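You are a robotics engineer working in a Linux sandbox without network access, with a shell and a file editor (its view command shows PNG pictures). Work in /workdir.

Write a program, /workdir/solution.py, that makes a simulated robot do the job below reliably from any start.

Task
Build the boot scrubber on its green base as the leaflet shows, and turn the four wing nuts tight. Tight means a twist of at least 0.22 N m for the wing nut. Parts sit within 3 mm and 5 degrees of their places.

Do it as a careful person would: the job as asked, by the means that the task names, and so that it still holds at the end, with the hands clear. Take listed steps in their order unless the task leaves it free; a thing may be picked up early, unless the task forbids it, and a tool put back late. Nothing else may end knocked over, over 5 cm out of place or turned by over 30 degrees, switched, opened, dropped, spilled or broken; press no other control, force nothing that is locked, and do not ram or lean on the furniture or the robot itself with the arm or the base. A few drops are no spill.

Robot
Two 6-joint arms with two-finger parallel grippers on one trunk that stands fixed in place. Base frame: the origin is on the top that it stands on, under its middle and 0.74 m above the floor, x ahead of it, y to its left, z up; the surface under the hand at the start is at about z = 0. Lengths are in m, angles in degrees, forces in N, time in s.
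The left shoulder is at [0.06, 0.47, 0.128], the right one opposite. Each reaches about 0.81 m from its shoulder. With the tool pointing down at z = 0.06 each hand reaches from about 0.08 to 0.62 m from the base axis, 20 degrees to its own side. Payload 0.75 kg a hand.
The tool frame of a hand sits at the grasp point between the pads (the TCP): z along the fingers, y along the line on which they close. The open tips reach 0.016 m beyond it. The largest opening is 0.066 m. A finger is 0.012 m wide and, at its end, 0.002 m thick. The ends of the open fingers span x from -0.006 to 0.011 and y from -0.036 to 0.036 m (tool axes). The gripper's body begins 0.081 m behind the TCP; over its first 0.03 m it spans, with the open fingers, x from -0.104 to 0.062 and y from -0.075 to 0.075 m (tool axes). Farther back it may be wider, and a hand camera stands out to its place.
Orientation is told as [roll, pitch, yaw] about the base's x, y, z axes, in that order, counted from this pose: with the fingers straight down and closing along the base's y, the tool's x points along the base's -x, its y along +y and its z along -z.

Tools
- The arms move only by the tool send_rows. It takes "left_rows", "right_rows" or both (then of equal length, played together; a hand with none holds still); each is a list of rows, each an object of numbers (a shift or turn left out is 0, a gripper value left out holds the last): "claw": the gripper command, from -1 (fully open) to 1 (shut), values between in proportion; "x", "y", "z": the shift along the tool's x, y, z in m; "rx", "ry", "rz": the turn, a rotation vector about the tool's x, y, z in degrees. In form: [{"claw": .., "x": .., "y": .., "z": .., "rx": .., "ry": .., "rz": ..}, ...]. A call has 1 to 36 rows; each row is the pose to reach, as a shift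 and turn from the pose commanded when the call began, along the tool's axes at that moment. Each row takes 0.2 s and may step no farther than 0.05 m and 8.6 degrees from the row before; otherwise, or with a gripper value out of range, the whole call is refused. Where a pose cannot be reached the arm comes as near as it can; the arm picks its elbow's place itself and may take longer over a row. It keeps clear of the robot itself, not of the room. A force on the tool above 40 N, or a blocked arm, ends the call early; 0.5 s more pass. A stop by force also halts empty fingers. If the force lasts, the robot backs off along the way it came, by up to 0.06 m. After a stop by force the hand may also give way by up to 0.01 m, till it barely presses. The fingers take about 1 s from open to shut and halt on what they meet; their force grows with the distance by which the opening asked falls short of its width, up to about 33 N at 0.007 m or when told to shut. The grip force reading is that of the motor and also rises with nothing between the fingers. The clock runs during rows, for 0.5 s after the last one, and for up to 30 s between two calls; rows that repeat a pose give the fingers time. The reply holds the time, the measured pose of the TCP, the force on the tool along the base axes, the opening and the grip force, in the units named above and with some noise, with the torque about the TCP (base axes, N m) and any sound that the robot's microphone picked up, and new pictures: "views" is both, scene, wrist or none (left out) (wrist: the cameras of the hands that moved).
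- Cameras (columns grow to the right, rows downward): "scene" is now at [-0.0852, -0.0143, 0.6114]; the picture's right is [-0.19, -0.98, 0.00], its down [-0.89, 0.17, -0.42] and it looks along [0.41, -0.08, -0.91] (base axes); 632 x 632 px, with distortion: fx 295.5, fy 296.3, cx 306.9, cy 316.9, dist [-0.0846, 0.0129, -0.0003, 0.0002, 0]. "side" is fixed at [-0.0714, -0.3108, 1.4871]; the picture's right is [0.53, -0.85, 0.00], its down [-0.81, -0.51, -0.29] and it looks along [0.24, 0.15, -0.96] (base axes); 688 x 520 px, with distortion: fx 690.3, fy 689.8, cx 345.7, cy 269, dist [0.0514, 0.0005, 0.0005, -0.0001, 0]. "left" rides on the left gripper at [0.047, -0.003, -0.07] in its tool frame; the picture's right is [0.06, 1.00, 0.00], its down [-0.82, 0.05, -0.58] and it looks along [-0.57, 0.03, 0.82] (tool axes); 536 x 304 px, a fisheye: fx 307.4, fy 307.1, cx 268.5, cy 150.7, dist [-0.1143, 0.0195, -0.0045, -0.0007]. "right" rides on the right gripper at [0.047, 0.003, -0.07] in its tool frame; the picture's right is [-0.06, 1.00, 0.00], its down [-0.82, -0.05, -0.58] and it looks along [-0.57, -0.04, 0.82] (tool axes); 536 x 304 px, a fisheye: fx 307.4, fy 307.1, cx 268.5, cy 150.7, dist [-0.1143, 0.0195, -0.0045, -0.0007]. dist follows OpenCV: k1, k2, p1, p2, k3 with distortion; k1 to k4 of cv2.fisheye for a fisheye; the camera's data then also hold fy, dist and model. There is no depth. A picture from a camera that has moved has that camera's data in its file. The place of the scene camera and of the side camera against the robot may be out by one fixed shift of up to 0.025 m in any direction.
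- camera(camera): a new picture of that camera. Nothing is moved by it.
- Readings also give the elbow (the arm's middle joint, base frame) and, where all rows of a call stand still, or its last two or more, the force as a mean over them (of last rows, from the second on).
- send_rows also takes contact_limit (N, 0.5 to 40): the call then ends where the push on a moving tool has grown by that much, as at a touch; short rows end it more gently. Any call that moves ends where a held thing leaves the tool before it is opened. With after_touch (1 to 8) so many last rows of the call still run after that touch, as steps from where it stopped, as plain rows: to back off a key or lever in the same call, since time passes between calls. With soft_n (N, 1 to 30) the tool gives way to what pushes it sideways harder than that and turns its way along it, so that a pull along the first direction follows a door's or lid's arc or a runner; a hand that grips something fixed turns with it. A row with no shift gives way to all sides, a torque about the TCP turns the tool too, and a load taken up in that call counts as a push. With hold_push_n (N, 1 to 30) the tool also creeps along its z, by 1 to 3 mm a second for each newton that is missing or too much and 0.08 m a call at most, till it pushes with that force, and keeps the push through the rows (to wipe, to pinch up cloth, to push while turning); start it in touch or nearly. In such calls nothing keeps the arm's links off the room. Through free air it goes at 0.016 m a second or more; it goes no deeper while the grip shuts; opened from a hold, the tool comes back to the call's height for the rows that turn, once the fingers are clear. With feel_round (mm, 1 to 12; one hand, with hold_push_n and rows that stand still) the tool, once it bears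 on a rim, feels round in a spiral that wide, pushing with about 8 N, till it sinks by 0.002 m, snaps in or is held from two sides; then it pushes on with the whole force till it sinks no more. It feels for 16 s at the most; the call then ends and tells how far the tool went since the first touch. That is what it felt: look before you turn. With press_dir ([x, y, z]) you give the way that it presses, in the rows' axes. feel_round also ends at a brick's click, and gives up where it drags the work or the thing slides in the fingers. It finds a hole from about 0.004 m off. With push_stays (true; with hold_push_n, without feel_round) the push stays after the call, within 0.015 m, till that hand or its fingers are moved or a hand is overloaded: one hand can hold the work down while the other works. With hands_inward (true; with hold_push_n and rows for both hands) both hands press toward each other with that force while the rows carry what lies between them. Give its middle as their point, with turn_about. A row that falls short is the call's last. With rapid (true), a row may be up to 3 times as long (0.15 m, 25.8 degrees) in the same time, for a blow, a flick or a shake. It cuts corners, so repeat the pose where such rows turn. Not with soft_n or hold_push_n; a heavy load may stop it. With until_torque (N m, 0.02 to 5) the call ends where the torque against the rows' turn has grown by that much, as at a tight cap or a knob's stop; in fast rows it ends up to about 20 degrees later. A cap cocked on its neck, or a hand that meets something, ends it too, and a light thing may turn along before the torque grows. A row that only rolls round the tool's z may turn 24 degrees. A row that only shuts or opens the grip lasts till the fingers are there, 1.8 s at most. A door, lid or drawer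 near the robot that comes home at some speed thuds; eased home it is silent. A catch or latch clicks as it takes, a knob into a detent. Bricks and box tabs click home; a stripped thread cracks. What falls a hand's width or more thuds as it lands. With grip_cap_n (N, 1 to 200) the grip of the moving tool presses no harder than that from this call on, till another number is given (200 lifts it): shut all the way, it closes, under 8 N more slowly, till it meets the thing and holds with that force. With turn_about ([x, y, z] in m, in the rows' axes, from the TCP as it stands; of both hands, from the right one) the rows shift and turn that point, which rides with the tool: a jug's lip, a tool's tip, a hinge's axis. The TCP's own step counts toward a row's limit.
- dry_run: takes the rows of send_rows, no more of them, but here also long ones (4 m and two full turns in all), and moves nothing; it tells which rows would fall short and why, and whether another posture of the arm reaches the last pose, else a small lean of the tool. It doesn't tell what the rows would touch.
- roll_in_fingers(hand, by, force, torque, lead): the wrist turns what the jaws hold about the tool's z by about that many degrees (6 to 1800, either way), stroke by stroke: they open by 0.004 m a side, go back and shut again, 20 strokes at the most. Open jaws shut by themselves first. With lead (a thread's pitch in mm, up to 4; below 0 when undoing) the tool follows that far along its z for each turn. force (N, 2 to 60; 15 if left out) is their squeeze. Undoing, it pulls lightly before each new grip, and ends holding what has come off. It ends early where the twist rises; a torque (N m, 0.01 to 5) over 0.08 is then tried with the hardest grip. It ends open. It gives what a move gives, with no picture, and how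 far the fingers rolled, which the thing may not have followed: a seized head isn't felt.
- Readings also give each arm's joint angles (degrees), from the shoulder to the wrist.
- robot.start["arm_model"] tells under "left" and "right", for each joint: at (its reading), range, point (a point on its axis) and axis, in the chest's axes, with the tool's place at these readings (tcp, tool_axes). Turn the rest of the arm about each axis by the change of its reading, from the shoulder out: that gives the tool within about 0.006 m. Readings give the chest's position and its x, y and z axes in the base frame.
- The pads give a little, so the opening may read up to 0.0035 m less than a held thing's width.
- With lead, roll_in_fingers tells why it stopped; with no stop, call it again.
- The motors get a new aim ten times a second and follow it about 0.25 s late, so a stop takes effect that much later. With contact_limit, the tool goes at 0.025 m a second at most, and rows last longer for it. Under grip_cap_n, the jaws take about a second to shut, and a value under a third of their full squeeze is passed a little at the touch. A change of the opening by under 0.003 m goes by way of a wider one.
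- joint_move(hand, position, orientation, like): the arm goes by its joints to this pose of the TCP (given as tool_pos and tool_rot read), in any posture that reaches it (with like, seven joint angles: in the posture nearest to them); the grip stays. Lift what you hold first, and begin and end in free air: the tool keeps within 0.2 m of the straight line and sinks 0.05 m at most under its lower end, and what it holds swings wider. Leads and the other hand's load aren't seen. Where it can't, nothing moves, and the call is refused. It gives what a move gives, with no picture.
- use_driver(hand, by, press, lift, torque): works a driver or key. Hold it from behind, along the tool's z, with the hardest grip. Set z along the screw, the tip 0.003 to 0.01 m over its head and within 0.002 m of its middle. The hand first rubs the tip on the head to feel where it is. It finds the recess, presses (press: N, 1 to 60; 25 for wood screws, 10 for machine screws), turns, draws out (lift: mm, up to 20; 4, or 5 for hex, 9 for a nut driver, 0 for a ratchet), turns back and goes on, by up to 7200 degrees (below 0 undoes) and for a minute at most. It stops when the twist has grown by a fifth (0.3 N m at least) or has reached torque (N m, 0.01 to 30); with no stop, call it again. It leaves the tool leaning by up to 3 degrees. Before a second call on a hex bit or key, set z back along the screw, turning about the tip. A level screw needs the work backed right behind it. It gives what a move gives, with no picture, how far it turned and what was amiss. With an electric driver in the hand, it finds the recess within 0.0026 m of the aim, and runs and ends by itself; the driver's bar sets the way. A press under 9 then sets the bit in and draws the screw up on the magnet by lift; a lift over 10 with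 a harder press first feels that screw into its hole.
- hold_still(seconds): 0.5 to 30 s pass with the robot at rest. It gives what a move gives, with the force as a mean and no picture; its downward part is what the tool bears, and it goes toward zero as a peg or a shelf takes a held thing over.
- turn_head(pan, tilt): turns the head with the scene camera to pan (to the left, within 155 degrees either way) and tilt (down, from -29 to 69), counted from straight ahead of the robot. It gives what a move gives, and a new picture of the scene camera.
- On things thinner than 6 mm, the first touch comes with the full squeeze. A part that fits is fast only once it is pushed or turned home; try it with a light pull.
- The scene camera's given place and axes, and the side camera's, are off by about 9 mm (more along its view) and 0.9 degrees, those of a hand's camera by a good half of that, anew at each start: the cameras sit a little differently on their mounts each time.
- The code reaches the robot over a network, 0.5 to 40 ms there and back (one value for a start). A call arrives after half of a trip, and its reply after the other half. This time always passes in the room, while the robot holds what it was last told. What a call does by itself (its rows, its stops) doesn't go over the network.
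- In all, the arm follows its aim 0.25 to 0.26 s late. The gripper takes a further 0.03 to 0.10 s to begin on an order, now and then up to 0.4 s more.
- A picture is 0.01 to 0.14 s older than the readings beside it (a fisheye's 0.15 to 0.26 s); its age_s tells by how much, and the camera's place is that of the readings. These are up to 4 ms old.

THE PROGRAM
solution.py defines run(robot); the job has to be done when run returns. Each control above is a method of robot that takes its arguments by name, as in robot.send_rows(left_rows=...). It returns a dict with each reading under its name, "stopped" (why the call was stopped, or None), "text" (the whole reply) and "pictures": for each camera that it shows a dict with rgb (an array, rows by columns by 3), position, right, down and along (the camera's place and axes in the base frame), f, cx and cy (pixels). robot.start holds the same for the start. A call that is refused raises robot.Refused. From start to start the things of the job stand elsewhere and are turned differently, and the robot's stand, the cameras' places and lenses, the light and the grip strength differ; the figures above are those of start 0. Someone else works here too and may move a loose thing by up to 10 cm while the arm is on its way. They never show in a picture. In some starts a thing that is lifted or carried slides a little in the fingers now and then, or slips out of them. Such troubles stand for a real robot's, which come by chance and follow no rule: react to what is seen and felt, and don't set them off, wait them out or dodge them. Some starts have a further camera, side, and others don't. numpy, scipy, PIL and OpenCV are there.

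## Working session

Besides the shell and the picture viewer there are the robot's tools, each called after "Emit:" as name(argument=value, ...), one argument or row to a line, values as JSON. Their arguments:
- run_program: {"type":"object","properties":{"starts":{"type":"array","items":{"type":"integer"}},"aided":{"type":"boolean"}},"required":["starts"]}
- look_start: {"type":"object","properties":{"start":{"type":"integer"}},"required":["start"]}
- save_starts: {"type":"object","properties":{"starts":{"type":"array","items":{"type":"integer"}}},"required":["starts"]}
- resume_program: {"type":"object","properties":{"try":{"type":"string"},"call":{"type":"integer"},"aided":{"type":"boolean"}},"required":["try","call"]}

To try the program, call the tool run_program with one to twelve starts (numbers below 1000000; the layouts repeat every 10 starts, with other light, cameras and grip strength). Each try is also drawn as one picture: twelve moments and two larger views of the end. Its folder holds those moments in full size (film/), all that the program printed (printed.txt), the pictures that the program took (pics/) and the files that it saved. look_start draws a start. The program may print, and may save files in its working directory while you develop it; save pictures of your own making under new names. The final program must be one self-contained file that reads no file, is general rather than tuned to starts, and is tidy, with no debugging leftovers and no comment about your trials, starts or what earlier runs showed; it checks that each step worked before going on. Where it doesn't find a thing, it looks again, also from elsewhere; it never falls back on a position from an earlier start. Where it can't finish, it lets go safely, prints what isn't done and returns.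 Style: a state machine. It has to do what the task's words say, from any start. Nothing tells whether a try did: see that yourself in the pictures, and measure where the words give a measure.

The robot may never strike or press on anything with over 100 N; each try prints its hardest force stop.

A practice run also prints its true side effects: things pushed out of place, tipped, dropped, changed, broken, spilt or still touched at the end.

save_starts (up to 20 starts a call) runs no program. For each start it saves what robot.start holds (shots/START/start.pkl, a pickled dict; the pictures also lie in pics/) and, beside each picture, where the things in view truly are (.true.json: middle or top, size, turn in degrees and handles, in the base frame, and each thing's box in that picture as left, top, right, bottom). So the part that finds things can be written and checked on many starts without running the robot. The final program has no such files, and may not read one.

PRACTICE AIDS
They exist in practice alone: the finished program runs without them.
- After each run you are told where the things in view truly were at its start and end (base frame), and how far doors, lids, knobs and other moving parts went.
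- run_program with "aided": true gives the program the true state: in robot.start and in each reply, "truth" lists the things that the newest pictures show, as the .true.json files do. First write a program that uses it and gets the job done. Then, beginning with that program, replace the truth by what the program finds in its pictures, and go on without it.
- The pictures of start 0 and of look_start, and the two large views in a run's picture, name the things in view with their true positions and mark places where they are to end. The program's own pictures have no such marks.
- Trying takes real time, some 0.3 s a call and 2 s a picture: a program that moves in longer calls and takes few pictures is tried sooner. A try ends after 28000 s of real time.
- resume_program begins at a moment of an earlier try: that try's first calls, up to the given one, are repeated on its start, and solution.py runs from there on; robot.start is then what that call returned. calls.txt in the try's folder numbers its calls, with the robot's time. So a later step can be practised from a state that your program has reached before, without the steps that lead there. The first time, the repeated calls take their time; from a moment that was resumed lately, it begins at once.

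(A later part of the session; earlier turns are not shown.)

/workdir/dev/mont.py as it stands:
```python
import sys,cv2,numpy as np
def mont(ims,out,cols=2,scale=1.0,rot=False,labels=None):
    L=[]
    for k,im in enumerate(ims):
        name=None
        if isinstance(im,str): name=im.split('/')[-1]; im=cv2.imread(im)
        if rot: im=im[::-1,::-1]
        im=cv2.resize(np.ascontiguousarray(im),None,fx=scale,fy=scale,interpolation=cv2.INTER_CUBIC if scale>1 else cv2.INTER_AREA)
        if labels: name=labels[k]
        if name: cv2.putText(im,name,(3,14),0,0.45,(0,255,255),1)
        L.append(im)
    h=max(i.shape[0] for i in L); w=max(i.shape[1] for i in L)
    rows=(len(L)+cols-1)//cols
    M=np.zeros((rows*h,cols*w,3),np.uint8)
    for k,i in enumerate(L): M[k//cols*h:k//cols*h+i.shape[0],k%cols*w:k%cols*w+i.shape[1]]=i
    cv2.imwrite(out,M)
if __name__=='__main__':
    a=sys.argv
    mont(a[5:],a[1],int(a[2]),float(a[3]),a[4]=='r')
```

View /workdir/v/m.png

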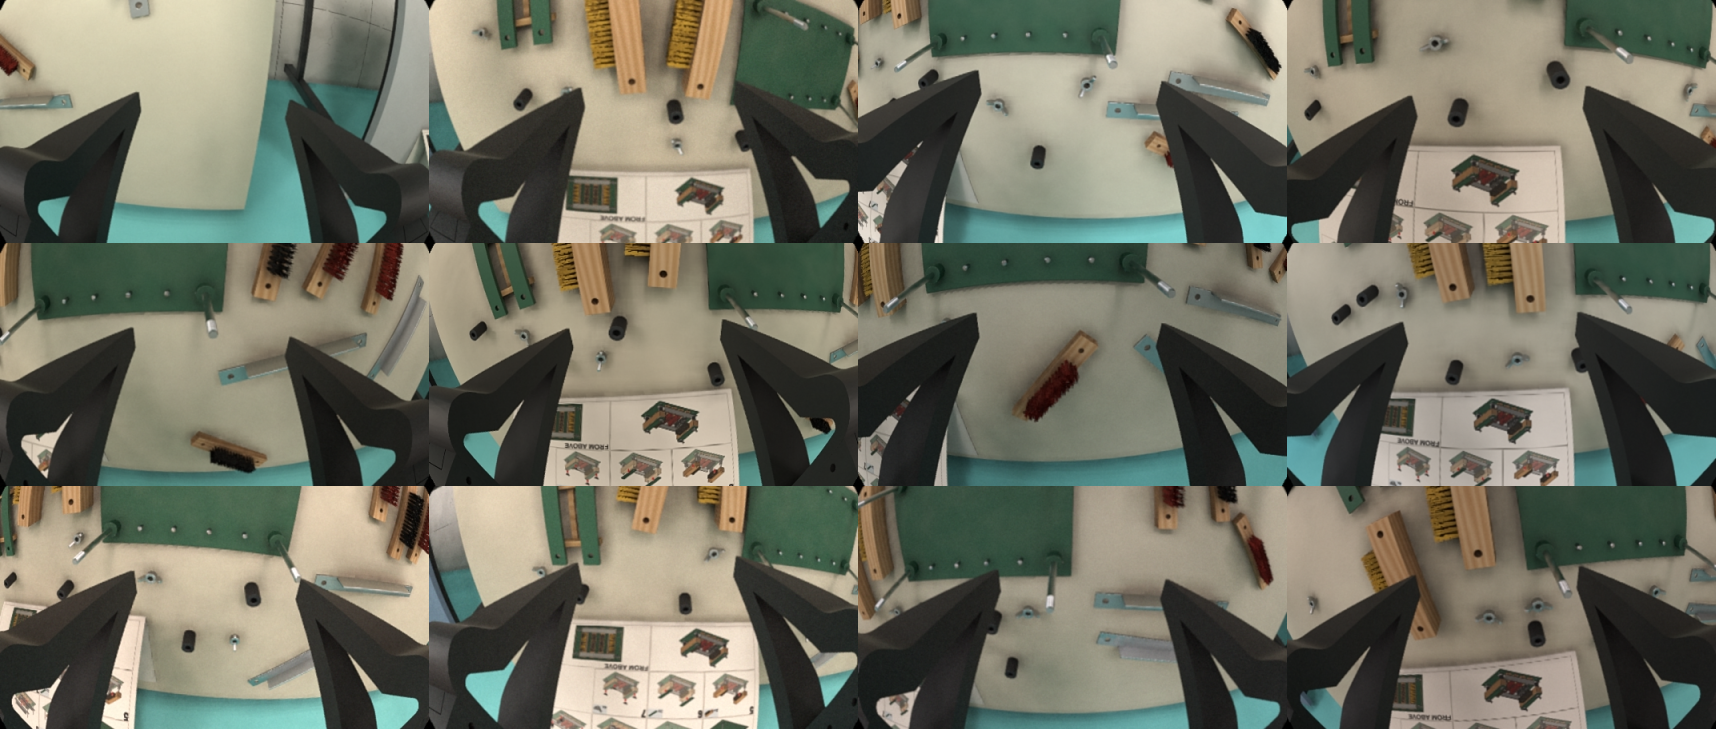

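```bash
cd /workdir; cut -c1-150 runs/004_start4/printed.txt | head -42; python3 -c "
import pickle,cv2,numpy as np,sys
sys.path.insert(0,'dev')
from mont import mont
L=pickle.load(open('runs/004_start4/log.pkl','rb'))
ims=[]
for l in L:
    if l[0]=='hand':
        for c,p in l[4]['pictures'].items():
            if c=='right': ims.append(p['rgb'][...,::-1])
ims.append(L[-2][4]['pictures']['left']['rgb'][...,::-1])
ims.append(L[5][4]['pictures']['right']['rgb'][...,::-1])
ims=[np.clip((i/255.)**0.6*255,0,255).astype(np.uint8) for i in ims]
mont(ims,'v/m.png',2,1.4,True)
"
```

```text
 left t 2.6 cmd [0.3  0.45 0.25] err mm [ 1.4 -1.6 -0.7] rot [-0.7 -0.   0.1] F [3.7, -1.4, 2.3] T [0.03, -0.07, 0.06] open 0.0659 0.1 stop None
cal right t 4.5 cmd [ 0.2418 -0.064   0.2149] err mm [ 0.6371 -2.5917 -0.6416] rot [-0.6 -0.  -0. ] F [-2.9, -5.0, -2.0] T [0.0, 0.04, 0.06] open 0.06
cal right t 5.8 cmd [ 0.2692 -0.0324  0.2279] err mm [-1.4065 -0.9175 -0.4908] rot [-0.3 -0.1  0. ] F [-2.7, -6.2, -2.8] T [-0.01, -0.04, -0.05] open 
cal right t 8.2 cmd [ 0.2923 -0.105   0.2055] err mm [ 0.6218  2.9029 -4.5744] rot [-0.9  0.2 -0.4] F [3.7, 4.7, 1.9] T [-0.05, 0.11, -0.05] open 0.06
cal right t 9.7 cmd [ 0.2795 -0.0892  0.2014] err mm [ 0.95   -1.5743  0.4641] rot [-0.1  0.1 -0.2] F [-2.6, -5.7, -2.1] T [0.08, 0.04, 0.03] open 0.0
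cal right t 12.1 cmd [ 0.3268 -0.0858  0.2006] err mm [-0.625   2.4387 -6.0395] rot [-0.8  0.2  0. ] F [3.4, 5.1, 1.2] T [-0.07, 0.0, -0.02] open 0.06
cal right t 13.6 cmd [ 0.3392 -0.0833  0.2173] err mm [-1.6334  0.9901 -0.5316] rot [-0.3  0.3 -0.4] F [-4.6, -6.5, -3.4] T [0.08, -0.02, -0.07] open 
cal right t 15.9 cmd [ 0.3478 -0.0641  0.1997] err mm [-2.7099  0.6167 -0.4604] rot [-0.6 -0.1 -0.1] F [-4.4, -6.0, -3.3] T [0.03, -0.06, -0.01] open 
cal right t 17.1 cmd [ 0.378  -0.0514  0.1912] err mm [-1.5056 -0.6165 -0.4304] rot [-0.7  0.5 -0.1] F [-5.0, -7.1, -1.8] T [-0.03, 0.08, -0.05] open 
cal right t 19.4 cmd [ 0.3837 -0.0458  0.1905] err mm [-1.5887  1.5712  0.3862] rot [-0.3  0.1  0.1] F [-4.1, -5.5, -1.4] T [0.07, -0.03, -0.01] open 
cal right t 20.2 cmd [ 0.3847 -0.061   0.2154] err mm [ -3.5443  14.6032 -22.7916] rot [ 4.  -1.  -0.2] F [-3.2, -3.6, -0.8] T [0.06, -0.05, -0.07] op
cal right t 22.9 cmd [ 0.365  -0.1133  0.1858] err mm [ -0.4799  16.9099 -34.204 ] rot [ 3.5 -1.   0.3] F [5.0, 4.8, 0.6] T [0.0, 0.03, 0.03] open 0.0
cal right t 24.3 cmd [ 0.3619 -0.1031  0.1723] err mm [  0.6499  17.218  -33.0892] rot [ 3.6 -0.6  0. ] F [4.8, 3.9, 0.3] T [-0.05, 0.06, 0.07] open 0
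cal right t 27.0 cmd [ 0.2737 -0.082   0.1829] err mm [  2.2636  16.8575 -33.5763] rot [ 3.6 -1.3 -0.2] F [2.1, 4.7, 0.2] T [0.01, 0.0, 0.06] open 0.0
cal right t 28.2 cmd [ 0.3078 -0.0949  0.1713] err mm [  1.2099  15.3721 -25.101 ] rot [ 4.5 -1.9 -0.5] F [-1.0, -1.5, -0.4] T [0.01, -0.07, -0.01] op
cal right t 30.9 cmd [ 0.258  -0.0077  0.2071] err mm [  1.5586  11.9246 -22.9338] rot [ 3.8 -1.5 -0.3] F [-3.3, -7.4, -2.3] T [0.01, -0.07, 0.05] ope
cal right t 32.0 cmd [ 0.2798 -0.0081  0.1996] err mm [  2.3623  13.5634 -21.3165] rot [ 4.  -1.3 -0.6] F [-4.3, -7.8, -3.1] T [0.07, 0.04, -0.06] ope
cal right t 34.4 cmd [0.2787 0.0246 0.1948] err mm [  1.2539  12.6265 -20.1362] rot [ 3.9 -1.4 -0.1] F [-3.3, -6.2, -1.9] T [-0.07, 0.03, 0.06] open 0
cal right t 35.7 cmd [ 0.2949 -0.0158  0.2173] err mm [ -0.0297  15.4514 -30.6766] rot [ 3.4 -1.  -0.6] F [4.0, 7.6, 1.2] T [-0.05, -0.02, -0.07] open
step0 right t 38.0 cmd [ 0.27  -0.055  0.18 ] err mm [  2.3  16.8 -32.3] rot [ 3.4 -1.1 -0.9] F [2.9, 6.0, 1.7] T [-0.04, 0.06, -0.03] open 0.0659 0.1
step right t 39.2 cmd [ 0.272 -0.055  0.18 ] err mm [  0.2  16.7 -32.2] rot [ 3.4 -1.1 -0.7] F [1.9, 4.1, -0.6] T [0.02, 0.06, -0.09] open 0.0659 0.0 
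step right t 40.3 cmd [ 0.274 -0.055  0.18 ] err mm [ -1.8  16.5 -32.1] rot [ 3.3 -1.1 -0.4] F [-0.5, 0.3, -1.3] T [0.05, 0.02, -0.05] open 0.0659 0.1
step right t 41.5 cmd [ 0.276 -0.055  0.18 ] err mm [ -3.8  15.8 -31.2] rot [ 3.3 -1.1 -0.3] F [-2.0, -2.1, -1.1] T [0.06, -0.01, -0.07] open 0.0659 0
step right t 42.6 cmd [ 0.278 -0.055  0.18 ] err mm [ -3.6  16.1 -29.4] rot [ 3.5 -1.2 -0.3] F [-1.2, -3.4, -1.4] T [0.04, -0.03, -0.05] open 0.0659 0
step right t 43.8 cmd [ 0.276 -0.055  0.18 ] err mm [ -1.5  16.3 -29.3] rot [ 3.5 -1.3 -0.3] F [0.7, 2.4, -0.2] T [-0.03, 0.03, -0.02] open 0.0659 0.1
step right t 44.9 cmd [ 0.274 -0.055  0.18 ] err mm [  0.6  16.6 -29.2] rot [ 3.6 -1.3 -0.3] F [1.9, 4.3, 1.0] T [-0.05, 0.05, -0.03] open 0.0659 0.2 
step right t 46.0 cmd [ 0.272 -0.055  0.18 ] err mm [  2.5  16.3 -29.9] rot [ 3.6 -1.3 -0.3] F [2.9, 4.8, 1.8] T [-0.05, 0.07, 0.04] open 0.0659 0.1 s
step right t 47.2 cmd [ 0.27  -0.055  0.18 ] err mm [  2.4  16.7 -30.5] rot [ 3.5 -1.2 -0.3] F [2.0, 5.5, 1.3] T [-0.04, 0.04, 0.04] open 0.0659 0.0 s
step right t 48.3 cmd [ 0.27  -0.053  0.18 ] err mm [  1.9  14.8 -30.4] rot [ 3.5 -1.2 -0.3] F [1.3, 1.1, -0.9] T [0.09, 0.01, 0.06] open 0.0659 0.1 s
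step right t 49.5 cmd [ 0.27  -0.051  0.18 ] err mm [  1.2  13.5 -28.6] rot [ 3.5 -1.3 -0.3] F [-1.7, -3.6, -2.0] T [0.07, -0.02, 0.03] open 0.0659 0.
step right t 50.6 cmd [ 0.27  -0.049  0.18 ] err mm [  1.2  13.7 -25.4] rot [ 3.9 -1.4 -0.4] F [-1.8, -5.1, -1.5] T [0.05, 0.02, 0.02] open 0.0659 0.0
step right t 51.8 cmd [ 0.27  -0.047  0.18 ] err mm [  1.8  13.8 -25.1] rot [ 4.  -1.5 -0.3] F [-2.7, -6.2, -1.1] T [0.09, 0.04, 0.05] open 0.0659 0.1
step right t 52.9 cmd [ 0.27  -0.049  0.18 ] err mm [  1.8  15.9 -25.1] rot [ 4.  -1.5 -0.3] F [0.7, 0.4, 0.0] T [-0.02, 0.03, 0.04] open 0.0659 0.0 s
step right t 54.0 cmd [ 0.27  -0.051  0.18 ] err mm [  1.1  17.  -27.2] rot [ 3.8 -1.4 -0.4] F [2.4, 4.2, 1.7] T [-0.05, 0.03, 0.0] open 0.0659 0.0 st
step right t 55.2 cmd [ 0.27  -0.053  0.18 ] err mm [  0.5  18.1 -29.4] rot [ 3.5 -1.3 -0.4] F [3.0, 5.8, 0.6] T [-0.04, 0.05, 0.03] open 0.0659 0.1 s
step right t 56.3 cmd [ 0.27  -0.055  0.18 ] err mm [ -0.4  18.1 -32.3] rot [ 3.3 -1.2 -0.4] F [2.6, 7.0, 1.3] T [-0.07, 0.05, 0.01] open 0.0659 0.0 s
 right t 59.2 cmd [ 0.3  -0.45  0.25] err mm [ -2.4  12.3 -55.5] rot [ 5.  -1.3 -0.3] F [2.9, 0.0, 1.1] T [-0.03, -0.07, -0.07] open 0.0659 0.1 stop N
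cal left t 61.8 cmd [0.2411 0.1468 0.2367] err mm [-1.1998  2.3816  0.6104] rot [-0.2 -0.5 -0.2] F [-2.2, 5.3, -2.9] T [-0.03, -0.08, -0.02] open 0.06
cal left t 63.1 cmd [0.2792 0.1484 0.2135] err mm [ 0.8065 -0.2961  1.4332] rot [-0.2 -0.1 -0.2] F [2.4, -3.1, 2.4] T [0.03, 0.07, -0.03] open 0.0659 
cal left t 65.5 cmd [0.2898 0.1927 0.1815] err mm [ 0.0328 -1.2198 -0.6879] rot [ 0.   0.1 -0. ] F [3.3, -3.5, 1.0] T [0.04, 0.0, 0.07] open 0.0659 0.
cal left t 66.8 cmd [0.2948 0.1399 0.213 ] err mm [-1.1197  2.4484 -0.1612] rot [-0.4 -0.1 -0. ] F [-2.2, 4.4, -2.1] T [-0.07, 0.02, -0.03] open 0.065
cal left t 69.2 cmd [0.3288 0.1554 0.2076] err mm [-0.0688 -1.7399 -3.5976] rot [ 0.1  0.1 -0.1] F [4.0, -4.4, 1.5] T [0.08, 0.03, 0.06] open 0.0659 0
```

View /workdir/v/m.png

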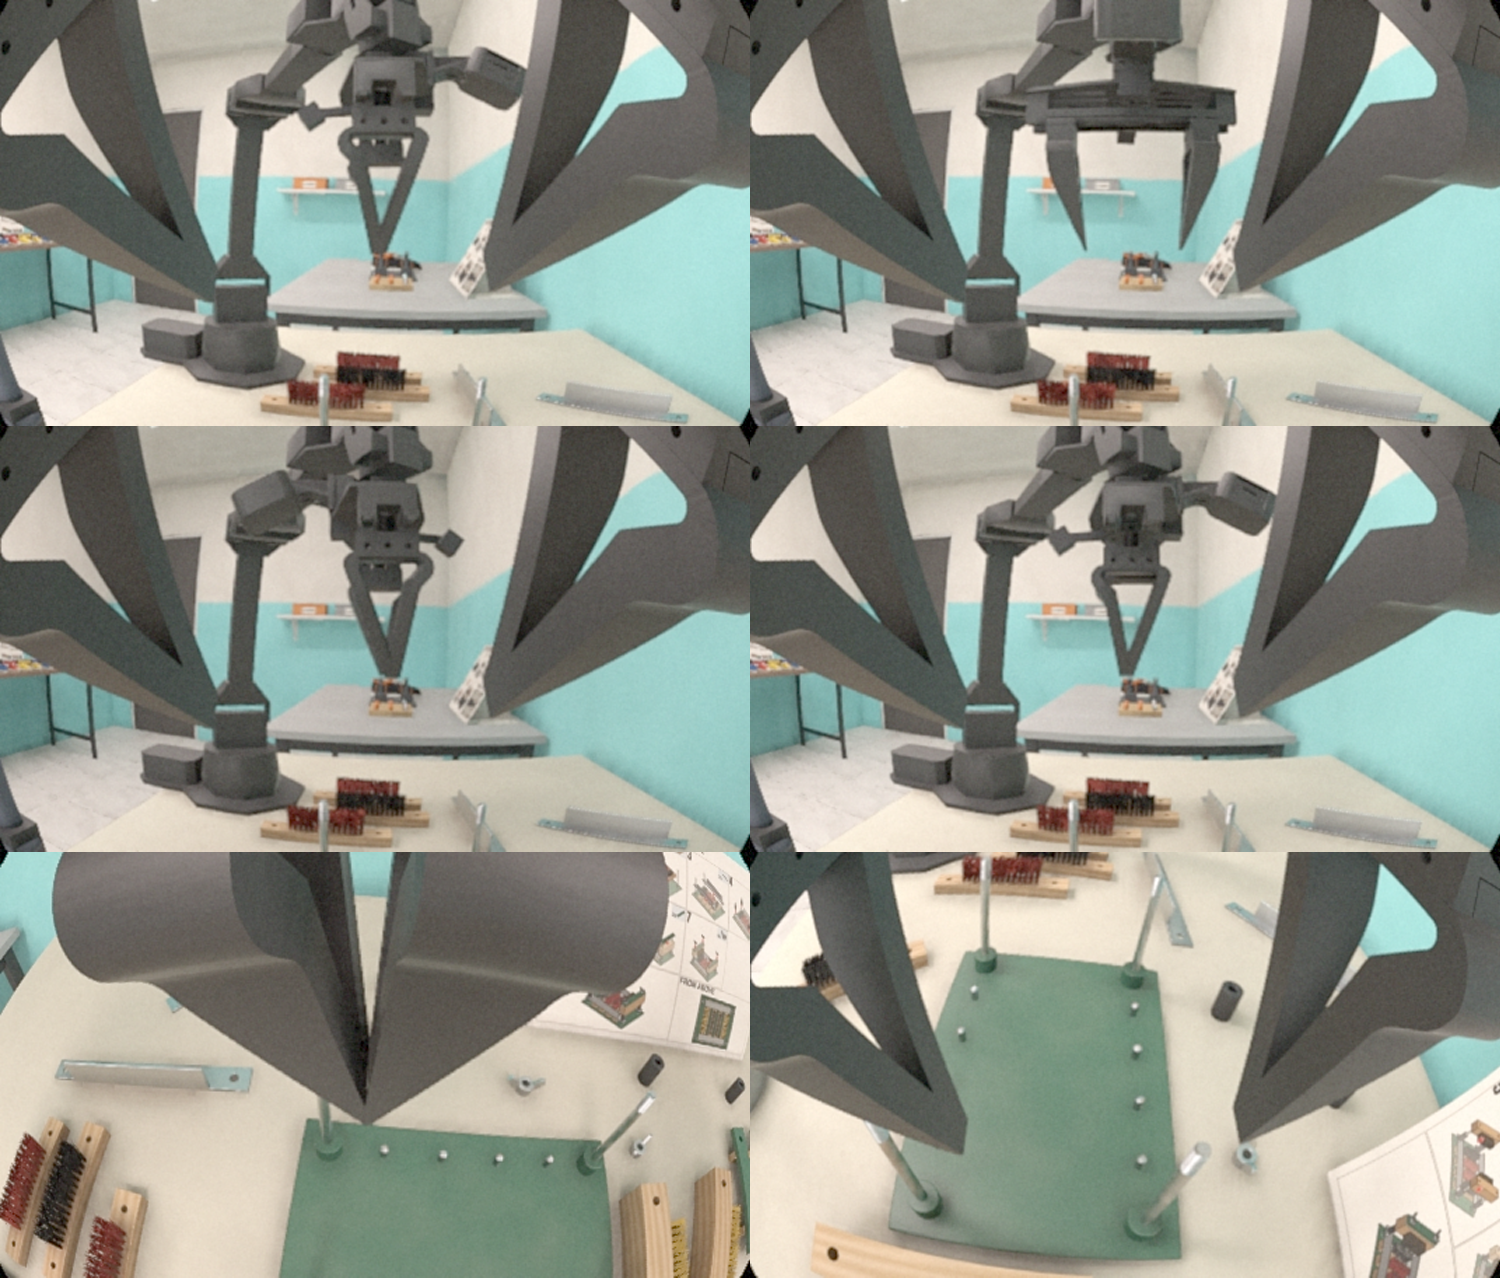

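```bash
cd /workdir; python3 -c "
import pickle,cv2,numpy as np,sys
sys.path.insert(0,'dev')
from mont import mont
L=pickle.load(open('runs/004_start4/log.pkl','rb'))
for k in (9,10): print({a:b for a,b in L[k][4].items() if a not in ('pictures','text') and not a.startswith('left')})
im=L[5][4]['pictures']['right']['rgb'][::-1,::-1,::-1]
a=cv2.resize(np.ascontiguousarray(im[150:304,230:370]),None,fx=5,fy=5,interpolation=cv2.INTER_CUBIC)
im=L[14][4]['pictures']['right']['rgb'][::-1,::-1,::-1]
b=cv2.resize(np.ascontiguousarray(im),None,fx=2.5,fy=2.5,interpolation=cv2.INTER_CUBIC)
cv2.imwrite('v/m.png',np.hstack([a[:760],b[:760,200:1200]]))
"
```

```text
{'stopped': None, 'time_s': 19.4, 'right_tool_pos': [0.3821, -0.0442, 0.1909], 'right_tool_rot': [1.4, -2.9, 179.1], 'right_wrist_force': [-4.1, -5.5, -1.4], 'right_mean force': [-4.85, -5.63, -1.89], 'right_wrist_torque': [0.07, -0.03, -0.01], 'right_opening': 0.0659, 'right_gripper_force': 0.1, 'right_joint angles': [52.3, 48.5, 0.0, 20.4, 1.6, 113.9, -126.2], 'right_elbow': [0.2209, -0.261, 0.2819], "right joints allow a turn about the tool's z of": [300.0, -40.0], 'chest position': [-0.0001, -0.0, 0.1282], 'chest axes': [[1.0, 0.0, 0.0], [0.0, 1.0, 0.0], [0.0, 0.0, 1.0]], 'head pan, tilt': [5.7, 60.5]}
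{'stopped': None, 'time_s': 20.2, 'right_tool_pos': [0.3812, -0.0464, 0.1926], 'right_tool_rot': [2.2, -3.4, 179.1], 'right_wrist_force': [-3.2, -3.6, -0.8], 'right_wrist_torque': [0.06, -0.05, -0.07], 'right_opening': 0.0659, 'right_gripper_force': 0.0, 'right_joint angles': [52.3, 50.5, 0.0, 16.2, 1.6, 117.1, -126.2], 'right_elbow': [0.2251, -0.2571, 0.2729], 'right hand out of reach, approached as far as the arm can': 'row 1 (row 1: the arm is stretched; short by 0.026 m and 5.0 degrees)', "right joints allow a turn about the tool's z of": [300.0, -40.0], 'chest position': [-0.0001, -0.0, 0.1282], 'chest axes': [[1.0, 0.0, 0.0], [0.0, 1.0, 0.0], [0.0, 0.0, 1.0]], 'head pan, tilt': [5.7, 60.5]}
```

View /workdir/v/m.png

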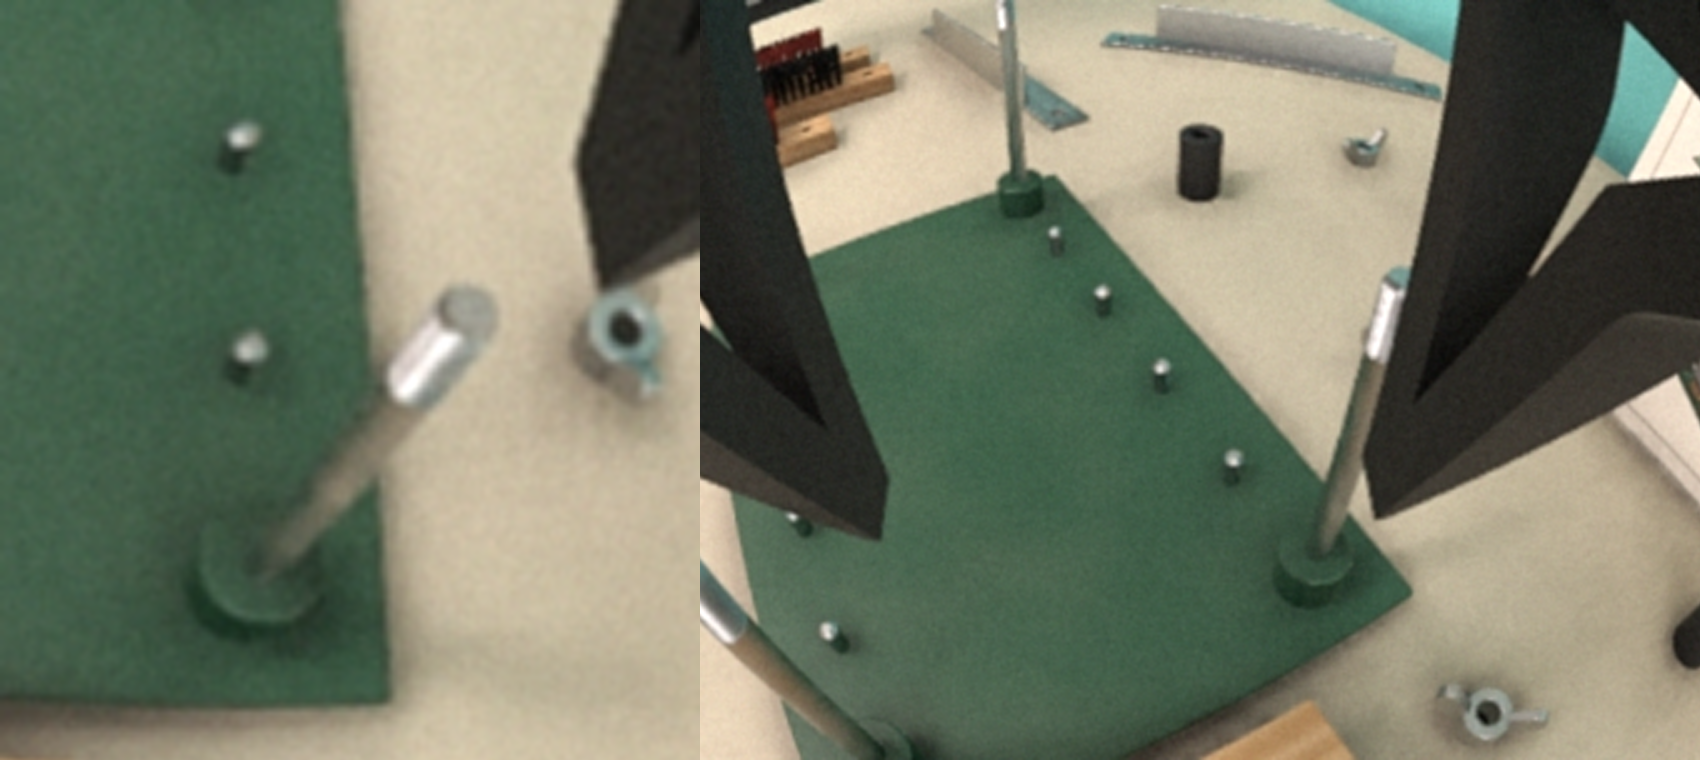

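```bash
mkdir -p /workdir/src && cd /workdir/src && cat > a_head.py <<'EOF'
"""Builds the boot scrubber on its green base with two soft arms and three cameras."""

import itertools

import cv2
import numpy as np
from scipy import ndimage
from scipy.optimize import least_squares
from scipy.spatial import ConvexHull
from scipy.spatial.transform import Rotation

MM = 0.001
DEG = np.pi / 180
X, Y, Z = np.eye(3)


# ---------------------------------------------------------------- poses (4 x 4 matrices)

def pose(position=(0, 0, 0), rotation=None):
    result = np.eye(4)
    result[:3, 3] = position
    if rotation is not None:
        result[:3, :3] = rotation
    return result


def turn(vector):
    """Rotation matrix of a rotation vector."""
    return cv2.Rodrigues(np.asarray(vector, float))[0]


def turn_vector(rotation):
    return Rotation.from_matrix(rotation[:3, :3]).as_rotvec()


def flat_pose(x, y, z, yaw):
    return pose((x, y, z), turn(Z * yaw))


def inverse(frame):
    return pose(-frame[:3, :3].T @ frame[:3, 3], frame[:3, :3].T)


def carry(frame, points):
    return np.asarray(points, float) @ frame[:3, :3].T + frame[:3, 3]


def nudged(frame, step):
    """The pose shifted by step[:3] and turned about its own origin by step[3:], in outer axes."""
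    return pose(frame[:3, 3] + step[:3], turn(step[3:]) @ frame[:3, :3])


def gap(frame, other):
    """The step that nudges `other` into `frame`."""
    return np.r_[frame[:3, 3] - other[:3, 3], turn_vector(frame[:3, :3] @ other[:3, :3].T)]


def raised(frame, height):
    return pose(Z * height) @ frame


def yaw_of(frame):
    return np.arctan2(frame[1, 0], frame[0, 0])


def wrap(angle, period=2 * np.pi):
    return (angle + period / 2) % period - period / 2


def norm(vectors):
    return np.linalg.norm(vectors, axis=-1)


def unit(vectors):
    return vectors / np.maximum(norm(vectors), 1e-12)[..., None]


EOF
cat > c_solids.py <<'EOF'
# ---------------------------------------------------------------- shapes

TABLE, GREEN, WOOD, BLACK, RED, YELLOW, HOLE, STEEL, CLUTTER = range(9)
COLOURS = np.array([(200, 190, 160), (55, 100, 68), (200, 152, 105), (38, 38, 38), (105, 30, 24),
                    (165, 125, 30), (45, 35, 25), (150, 160, 160), (0, 0, 0)], np.float32)


class Solid:
    """A convex piece of one material. Only `sharp` pieces have an outline worth fitting."""

    def __init__(self, corners, material, sharp=True):
        self.corners, self.material, self.sharp = np.asarray(corners, float), material, sharp
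        hull = ConvexHull(self.corners)
        _, first, face = np.unique(hull.equations.round(5) + 0.0, axis=0, return_index=True,
                                   return_inverse=True)
        self.planes = hull.equations[first]
        edges = [(*np.delete(hull.simplices[i], k), face[i], face[j])
                 for i, neighbours in enumerate(hull.neighbors) for k, j in enumerate(neighbours)
                 if i < j and face[i] != face[j]]
        edges = np.array(edges)
        self.ends, self.faces = self.corners[edges[:, :2]], self.planes[edges[:, 2:]]
        self.middle = (self.corners.min(0) + self.corners.max(0)) / 2
        self.radius = norm(self.corners - self.middle).max()

    def entry(self, eye, rays):
        """How far each unit ray from the eye runs before it enters (inf if it misses)."""
        depth = np.full(len(rays), np.inf)
        offset = self.middle - eye
        near = np.flatnonzero(offset @ offset - np.maximum(rays @ offset, 0) ** 2 < self.radius ** 2)
        if len(near):
            slope = rays[near] @ self.planes[:, :3].T + 1e-12
            reach = -(self.planes[:, :3] @ eye + self.planes[:, 3]) / slope
            enter = np.where(slope < 0, reach, 0).max(1)
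            leave = np.where(slope > 0, reach, np.inf).min(1)
            depth[near] = np.where(enter < leave, enter, np.inf)
        return depth


def box(xs, ys, zs, material, sharp=True):
    return Solid(np.array(list(itertools.product(xs, ys, zs))) * MM, material, sharp)


def lathe(x, y, profile, material, sides=16, sharp=True):
    """An upright round piece; the profile lists (radius, height) in mm."""
    angles = np.arange(sides) * 2 * np.pi / sides
    swell = 2 / (1 + np.cos(np.pi / sides))
    return Solid(np.array([(x + swell * r * np.cos(a), y + swell * r * np.sin(a), z)
                           for r, z in profile for a in angles]) * MM, material, sharp)


def mouth(x, y, z, radius, material=HOLE):
    """The opening of a hole in a top face."""
    return lathe(x, y, [(radius, z - 0.05), (radius, z + 0.05)], material)


class Body:
    def __init__(self, solids, frame):
        self.solids, self.frame = solids, frame

    def outline(self, eye):
        """Ends, inner point and material of the edges that bound each piece as seen from the eye."""
        local = np.r_[carry(inverse(self.frame), eye), 1]
        ends, inner, material = [np.zeros((0, 2, 3))], [np.zeros((0, 3))], [np.zeros(0, int)]
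        for solid in self.solids:
            if solid.sharp:
                front = solid.faces @ local > 0
                ends.append(solid.ends[front[:, 0] != front[:, 1]])
                inner.append(np.tile(solid.middle, (len(ends[-1]), 1)))
                material.append(np.full(len(ends[-1]), solid.material))
        return np.concatenate(ends), np.concatenate(inner), np.concatenate(material)

    def corners(self):
        return carry(self.frame, np.concatenate([solid.corners for solid in self.solids]))


def cast(bodies, eye, rays):
    """Distance to and material of the first thing that each ray meets."""
    depth, material = np.full(len(rays), np.inf), np.full(len(rays), TABLE)
    for body in bodies:
        local_eye, local_rays = carry(inverse(body.frame), eye), rays @ body.frame[:3, :3]
        for solid in body.solids:
            entry = solid.entry(local_eye, local_rays)
            closer = entry < depth
            depth[closer], material[closer] = entry[closer], solid.material
    return depth, material


EOF
cat > d_vision.py <<'EOF'
# ---------------------------------------------------------------- pictures and model fitting

TONES = np.array([(0.33, 0.33, 0.33), (1.0, -1.0, 0.0), (0.5, 0.5, -1.0)], np.float32)


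class View:
    """A picture with its lens and the best known pose of its camera."""

    def __init__(self, picture, frame=None):
        self.rgb = np.asarray(picture["rgb"], np.float32)
        self.tones = cv2.GaussianBlur(self.rgb, (0, 0), 0.7) @ TONES.T
        self.focal = np.array([picture["f"], picture.get("fy", picture["f"])])
        self.centre = np.array([picture["cx"], picture["cy"]])
        self.dist = np.asarray(picture.get("dist", np.zeros(5)), float)
        self.fisheye = picture.get("model") == "fisheye"
        axes = np.array([picture["right"], picture["down"], picture["along"]], float).T
        self.given = pose(picture["position"], Rotation.from_matrix(axes).as_matrix())
        self.frame = self.given if frame is None else frame
        self.screens = []

    @property
    def eye(self):
        return self.frame[:3, 3]

    def project(self, points):
        local = carry(inverse(self.frame), points)
        if self.fisheye:
            off_axis = np.maximum(norm(local[..., :2]), 1e-9)
            angle = np.arctan2(off_axis, local[..., 2])
            bent = angle * np.polyval(np.r_[self.dist[3::-1], 1], np.minimum(angle, 1.3) ** 2)
            plane = local[..., :2] * (bent / off_axis)[..., None]
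        else:
            k1, k2, p1, p2, k3 = self.dist
            x, y = np.moveaxis(local[..., :2] / np.maximum(local[..., 2:], 1e-3), -1, 0)
            r2 = np.minimum(x * x + y * y, 3.0)
            scale = 1 + r2 * (k1 + r2 * (k2 + r2 * k3))
            plane = np.stack([x * scale + 2 * p1 * x * y + p2 * (r2 + 2 * x * x),
                              y * scale + 2 * p2 * x * y + p1 * (r2 + 2 * y * y)], -1)
        return plane * self.focal + self.centre

    def rays(self, pixels):
        plane = ((np.asarray(pixels, float) - self.centre) / self.focal).reshape(-1, 1, 2)
        undistort = cv2.fisheye.undistortPoints if self.fisheye else cv2.undistortPoints
        plane = undistort(plane, np.eye(3), self.dist).reshape(-1, 2)
        return unit(np.c_[plane, np.ones(len(plane))]) @ self.frame[:3, :3].T

    def on_level(self, pixels, height):
        rays = self.rays(pixels)
        return self.eye + rays * ((height - self.eye[2]) / np.minimum(rays[:, 2:], -1e-3))

    def shows(self, pixels, margin=3):
        size = np.array(self.rgb.shape[1::-1]) - 1
        inside = ((pixels >= margin) & (pixels <= size - margin)).all(-1)
        return inside & (norm(pixels - self.centre) < 285) if self.fisheye else inside

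    def sample(self, image, pixels):
        grid = np.asarray(pixels, np.float32).reshape(len(pixels), -1, 2)
        values = cv2.remap(image, grid, None, cv2.INTER_LINEAR, borderMode=cv2.BORDER_REPLICATE)
        return values.reshape(pixels.shape[:-1] + image.shape[2:])


class Edges:
    """Points on a body's visible outline, with the colour step expected across each."""

    def __init__(self, view, body, scene, spacing=4.0, clearance=3.0):
        self.view, self.body = view, body
        ends, inner, material = body.outline(view.eye)
        ends_seen = view.project(carry(body.frame, ends))
        length = np.minimum(norm(ends_seen[:, 1] - ends_seen[:, 0]), 600) / spacing
        count = np.maximum(np.round(length), 1).astype(int)
        edge = np.repeat(np.arange(len(ends)), count)
        along = (np.arange(len(edge)) - np.repeat(np.cumsum(count) - count, count) + 0.5) / count[edge]
        run = ends[edge, 1] - ends[edge, 0]
        points = ends[edge, 0] + run * along[:, None]
        pixels = view.project(carry(body.frame, points))
        tangent = unit(view.project(carry(body.frame, points + unit(run) * 1e-4)) - pixels)
        inward = view.project(carry(body.frame, points + unit(inner[edge] - points) * 1e-4)) - pixels
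        normal = tangent[:, ::-1] * (1, -1)
        normal *= -np.sign((normal * inward).sum(1))[:, None]
        self.points, self.pixels, self.normal = points, pixels, normal
        self.weight, self.inside = np.minimum(length / count, 1)[edge], material[edge]
        self.outside = np.full(len(edge), TABLE)
        self.keep(view.shows(pixels) & (self.weight > 0.02))
        self.whole = self.weight.sum()
        if len(self.points):
            self.drop_hidden(list(scene) + view.screens, clearance)

    def keep(self, chosen):
        for name in ("points", "pixels", "normal", "weight", "inside", "outside"):
            setattr(self, name, getattr(self, name)[chosen])

    def drop_hidden(self, scene, clearance):
        view = self.view
        distance = norm(carry(self.body.frame, self.points) - view.eye)
        offsets = np.array([-clearance, -0.3, 1.5, clearance])[:, None, None]
        rays = view.rays(self.pixels + offsets * self.normal)
        depth, material = (a.reshape(4, -1) for a in cast(scene, view.eye, rays))
        covered = (depth < distance - 4 * MM) & (material != self.inside)
        self.outside = material[2]
        self.keep(~covered.any(0) & (material[1] == self.inside) & (depth[1] > distance - 12 * MM)
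                  & (material[2] != self.inside) & (material[2:] != CLUTTER).all(0))

    def response(self, pixels):
        """How well the picture steps as expected at pixels of shape (edge points, any, 2)."""
        view, normal = self.view, self.normal[:, None]
        side = normal[..., ::-1] * (1.2, -1.2)
        step = sum(view.sample(view.tones, pixels + shift - normal * 0.8)
                   - view.sample(view.tones, pixels + shift + normal * 0.8) for shift in (-side, 0, side)) / 3
        size = norm(step)
        expected = unit((COLOURS[self.inside] - COLOURS[self.outside]) @ TONES.T)
        agreement = np.maximum((step * expected[:, None]).sum(-1) / np.maximum(size, 1e-6), 0) ** 2
        mirror = (self.inside == STEEL) | (self.outside == STEEL)
        return size * np.where(mirror[:, None], 0.7, agreement)

    def search(self, reach):
        """The best step across each edge point: its offset in pixels and the trust in it."""
        offsets = np.arange(-reach - 0.5, reach + 0.6, 0.5)
        score = self.response(self.pixels[:, None] + offsets[:, None] * self.normal[:, None])
        left, middle, right = score[:, :-2], score[:, 1:-1], score[:, 2:]
        peaks = np.where((middle >= left) & (middle > right), middle, 0)
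        best = (np.sqrt(peaks) * np.exp(-0.5 * (offsets[1:-1] / reach) ** 2)).argmax(1)
        rows = np.arange(len(best))
        left, middle, right, peak = (a[rows, best] for a in (left, middle, right, peaks))
        fraction = np.clip(0.5 * (right - left) / np.maximum(2 * middle - left - right, 1e-6), -0.5, 0.5)
        return offsets[1:-1][best] + 0.5 * fraction, np.clip((peak - 3) / 12, 0, 1)

    def best_shift(self, reach, stride=2):
        """The shift of the whole outline in the picture that suits best, and its score."""
        steps = np.arange(-reach, reach + 0.1, stride)
        shifts = np.array(list(itertools.product(steps, steps)))
        score = self.weight @ np.minimum(self.response(self.pixels[:, None] + shifts), 20)
        return shifts[score.argmax()], score.max()

    def slopes(self):
        """How far each point moves across its edge in the picture per metre of shift."""
        world = carry(self.body.frame, self.points)
        moved = self.view.project(world[:, None] + np.eye(3) * 1e-5) - self.view.project(world)[:, None]
        return (moved * self.normal[:, None]).sum(-1) / 1e-5


class Belief:
    """A pose to be fitted (of a view or a body), tied to where it is believed to be."""

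    def __init__(self, owner, shift, tilt, spin=None, pivot=None):
        self.owner, self.start = owner, owner.frame
        self.sigma = np.r_[np.broadcast_to(shift, 3), tilt, tilt, tilt if spin is None else spin]
        self.pivot = np.zeros(3) if pivot is None else carry(inverse(owner.frame), pivot)
        self.spread = self.sigma

    def centre(self):
        return self.owner.frame @ pose(self.pivot)

    def strain(self):
        return gap(self.centre(), self.start @ pose(self.pivot)) / self.sigma

    def apply(self, step):
        self.owner.frame = nudged(self.centre(), step) @ pose(-self.pivot)


def fit(views, bodies, scene, beliefs, reaches=(6, 3, 2)):
    """Moves the believed poses till the bodies' outlines lie on the edges in the pictures.

    Returns, for each (view, body), the length of outline that matched and the length looked for."""
    sigma = np.concatenate([belief.sigma for belief in beliefs])
    support = {}
    for reach in reaches:
        found = []
        for view, body in itertools.product(views, bodies):
            edges = Edges(view, body, scene)
            support[view, body] = (0.0, edges.weight.sum())
            if len(edges.points):
                offset, trust = edges.search(reach)
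                found.append((edges, edges.pixels + offset[:, None] * edges.normal, trust))
        for scale in (reach / 2, reach / 3, reach / 4):
            matrix = np.eye(len(sigma))
            vector = -np.concatenate([belief.strain() for belief in beliefs])
            for edges, target, trust in found:
                world = carry(edges.body.frame, edges.points)
                miss = ((target - edges.view.project(world)) * edges.normal).sum(1)
                slopes = edges.slopes()
                jacobian = np.zeros((len(miss), len(sigma)))
                for i, belief in enumerate(beliefs):
                    if belief.owner in (edges.view, edges.body):
                        lever = np.cross(world - belief.centre()[:3, 3], slopes)
                        jacobian[:, 6 * i:6 * i + 6] = np.c_[slopes, lever] * (1 if belief.owner is edges.body else -1)
                jacobian *= sigma
                weight = edges.weight * trust / (1 + (miss / scale) ** 2) ** 2
                matrix += jacobian.T @ (jacobian * weight[:, None])
                vector += jacobian.T @ (weight * miss)
                support[edges.view, edges.body] = (edges.weight @ ((trust > 0.25) & (abs(miss) < 1)),
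                                                   edges.weight.sum())
            covariance = np.linalg.inv(matrix)
            step, spread = covariance @ vector * sigma, np.sqrt(np.diag(covariance)) * sigma
            for i, belief in enumerate(beliefs):
                belief.apply(step[6 * i:6 * i + 6])
                belief.spread = spread[6 * i:6 * i + 6]
    return support


EOF
cd ../dev; cat > lib.py <<'EOF'
import glob,pickle,os,sys,json,time
SRC='/workdir/src'
def source(upto='z'):
    return ''.join(open(f).read() for f in sorted(glob.glob(SRC+'/[a-z]_*.py')) if os.path.basename(f)[0]<=upto)
for _f in sorted(glob.glob(SRC+'/[a-z]_*.py')): exec(compile(open(_f).read(),_f,'exec'))
np.set_printoptions(precision=3,suppress=True,linewidth=170)
from mont import mont
def draw(view,bodies,scene,scale=2,reach=2,crop=None,gamma=1.0):
    im=np.clip((view.rgb[...,::-1]/255)**gamma*255,0,255).astype(np.uint8)
    im=cv2.resize(im,None,fx=scale,fy=scale,interpolation=cv2.INTER_CUBIC)
    for b in bodies:
        e=Edges(view,b,scene)
        if not len(e.points): continue
        off,tr=e.search(reach)
        for p,o,t in zip(e.pixels,off,tr):
            c=(0,255,0) if t>0.25 and abs(o)<0.5 else (0,255,255) if t>0.25 and abs(o)<1 else (0,0,255) if t>0.25 else (255,0,255)
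            q=(p+0.5)*scale-0.5
            cv2.circle(im,(int(q[0]*8),int(q[1]*8)),8,c,-1,cv2.LINE_AA,3)
    if crop is not None:
        x0,y0,x1,y1=[max(0,int(c*scale)) for c in crop]; im=im[y0:y1,x0:x1]
    return im
R0=np.diag([-1.,1,-1])
def tool(r,side): return pose(r[side+'_tool_pos'],Rotation.from_euler('xyz',r[side+'_tool_rot'],degrees=True).as_matrix()@R0)
EOF
cat > t1.py <<'EOF'
from lib import *
def base(g):
    S=[box((-g['px'],g['px']),(-g['py'],g['py']),(0,g['pt']),GREEN)]
    for sx in (-1,1):
        for sy in (-1,1):
            x,y=sx*g['sx'],sy*g['sy']
            S+=[lathe(x,y,[(g['br'],g['pt']),(g['br'],g['bh'])],GREEN),lathe(x,y,[(g['sr'],g['bh']),(g['sr'],g['sh']-0.8),(g['sr']-0.8,g['sh'])],STEEL)]
        for k in (-1.5,-.5,.5,1.5):
            S.append(lathe(sx*g['nx'],k*g['ny'],[(g['nr'],g['pt']),(g['nr'],g['nh']-g['nr']),(g['nr']*.75,g['nh']-g['nr']*.33),(g['nr']*.3,g['nh'])],STEEL,12))
    return S
G=dict(px=92,py=132,pt=8,sx=70,sy=115,br=10,bh=22,sr=4,sh=120,nx=68,ny=46,nr=3,nh=18)
if __name__=='__main__':
    L=pickle.load(open('../runs/004_start4/log.pkl','rb'))
    B=Body(base(G),flat_pose(.32,.045,0,0))
    ims=[]
    for k in (1,5,6,14,39,43):
        v=View(L[k][4]['pictures'][L[k][1]])
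        t=time.time()
        e=Edges(v,B,[B]); sh,sc=e.best_shift(40)
        a,b=v.rays([v.centre,v.centre+sh]); v.frame=nudged(v.frame,np.r_[0,0,0,np.cross(b,a)])
        bl=Belief(v,0.02,5*DEG)
        s=fit([v],[B],[B],[bl],(14,10,6,4,3))
        print(k,sh,gap(v.frame,v.given)*[1e3,1e3,1e3,57.3,57.3,57.3],list(s.values()),time.time()-t)
        ims.append(draw(v,[B],[B],1.6))
    mont(ims,'../v/m.png',2)
EOF
python3 t1.py
```

```text
1 [ 20. -20.] [-19.137   0.399  -9.138  -4.313  -7.789  -0.68 ] [(np.float64(104.9130068837046), np.float64(282.34630987285624))] 0.2725694179534912
5 [14. 20.] [-2.391 -1.817  0.319 -3.233 -5.368  0.969] [(np.float64(158.3077230238438), np.float64(383.2792928828858))] 0.16602444648742676
6 [16. 16.] [ 8.355 -0.959 -5.374 -2.277 -3.669  1.48 ] [(np.float64(183.30643329890577), np.float64(326.1754870739827))] 0.2064213752746582
14 [24.  2.] [-3.005  1.586 -2.431 -2.876 -1.98  -4.475] [(np.float64(78.32093882920523), np.float64(390.602165727806))] 0.18820762634277344
39 [ -2. -16.] [ -1.073   5.127 -21.274  -5.143  -2.924   0.593] [(np.float64(136.44929428267295), np.float64(365.98112108606125))] 0.17990398406982422
43 [-34.  -4.] [ -1.195  -5.421 -17.081  -3.746  -2.159   2.836] [(np.float64(180.78226089279116), np.float64(389.20691631560976))] 0.17426323890686035
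```

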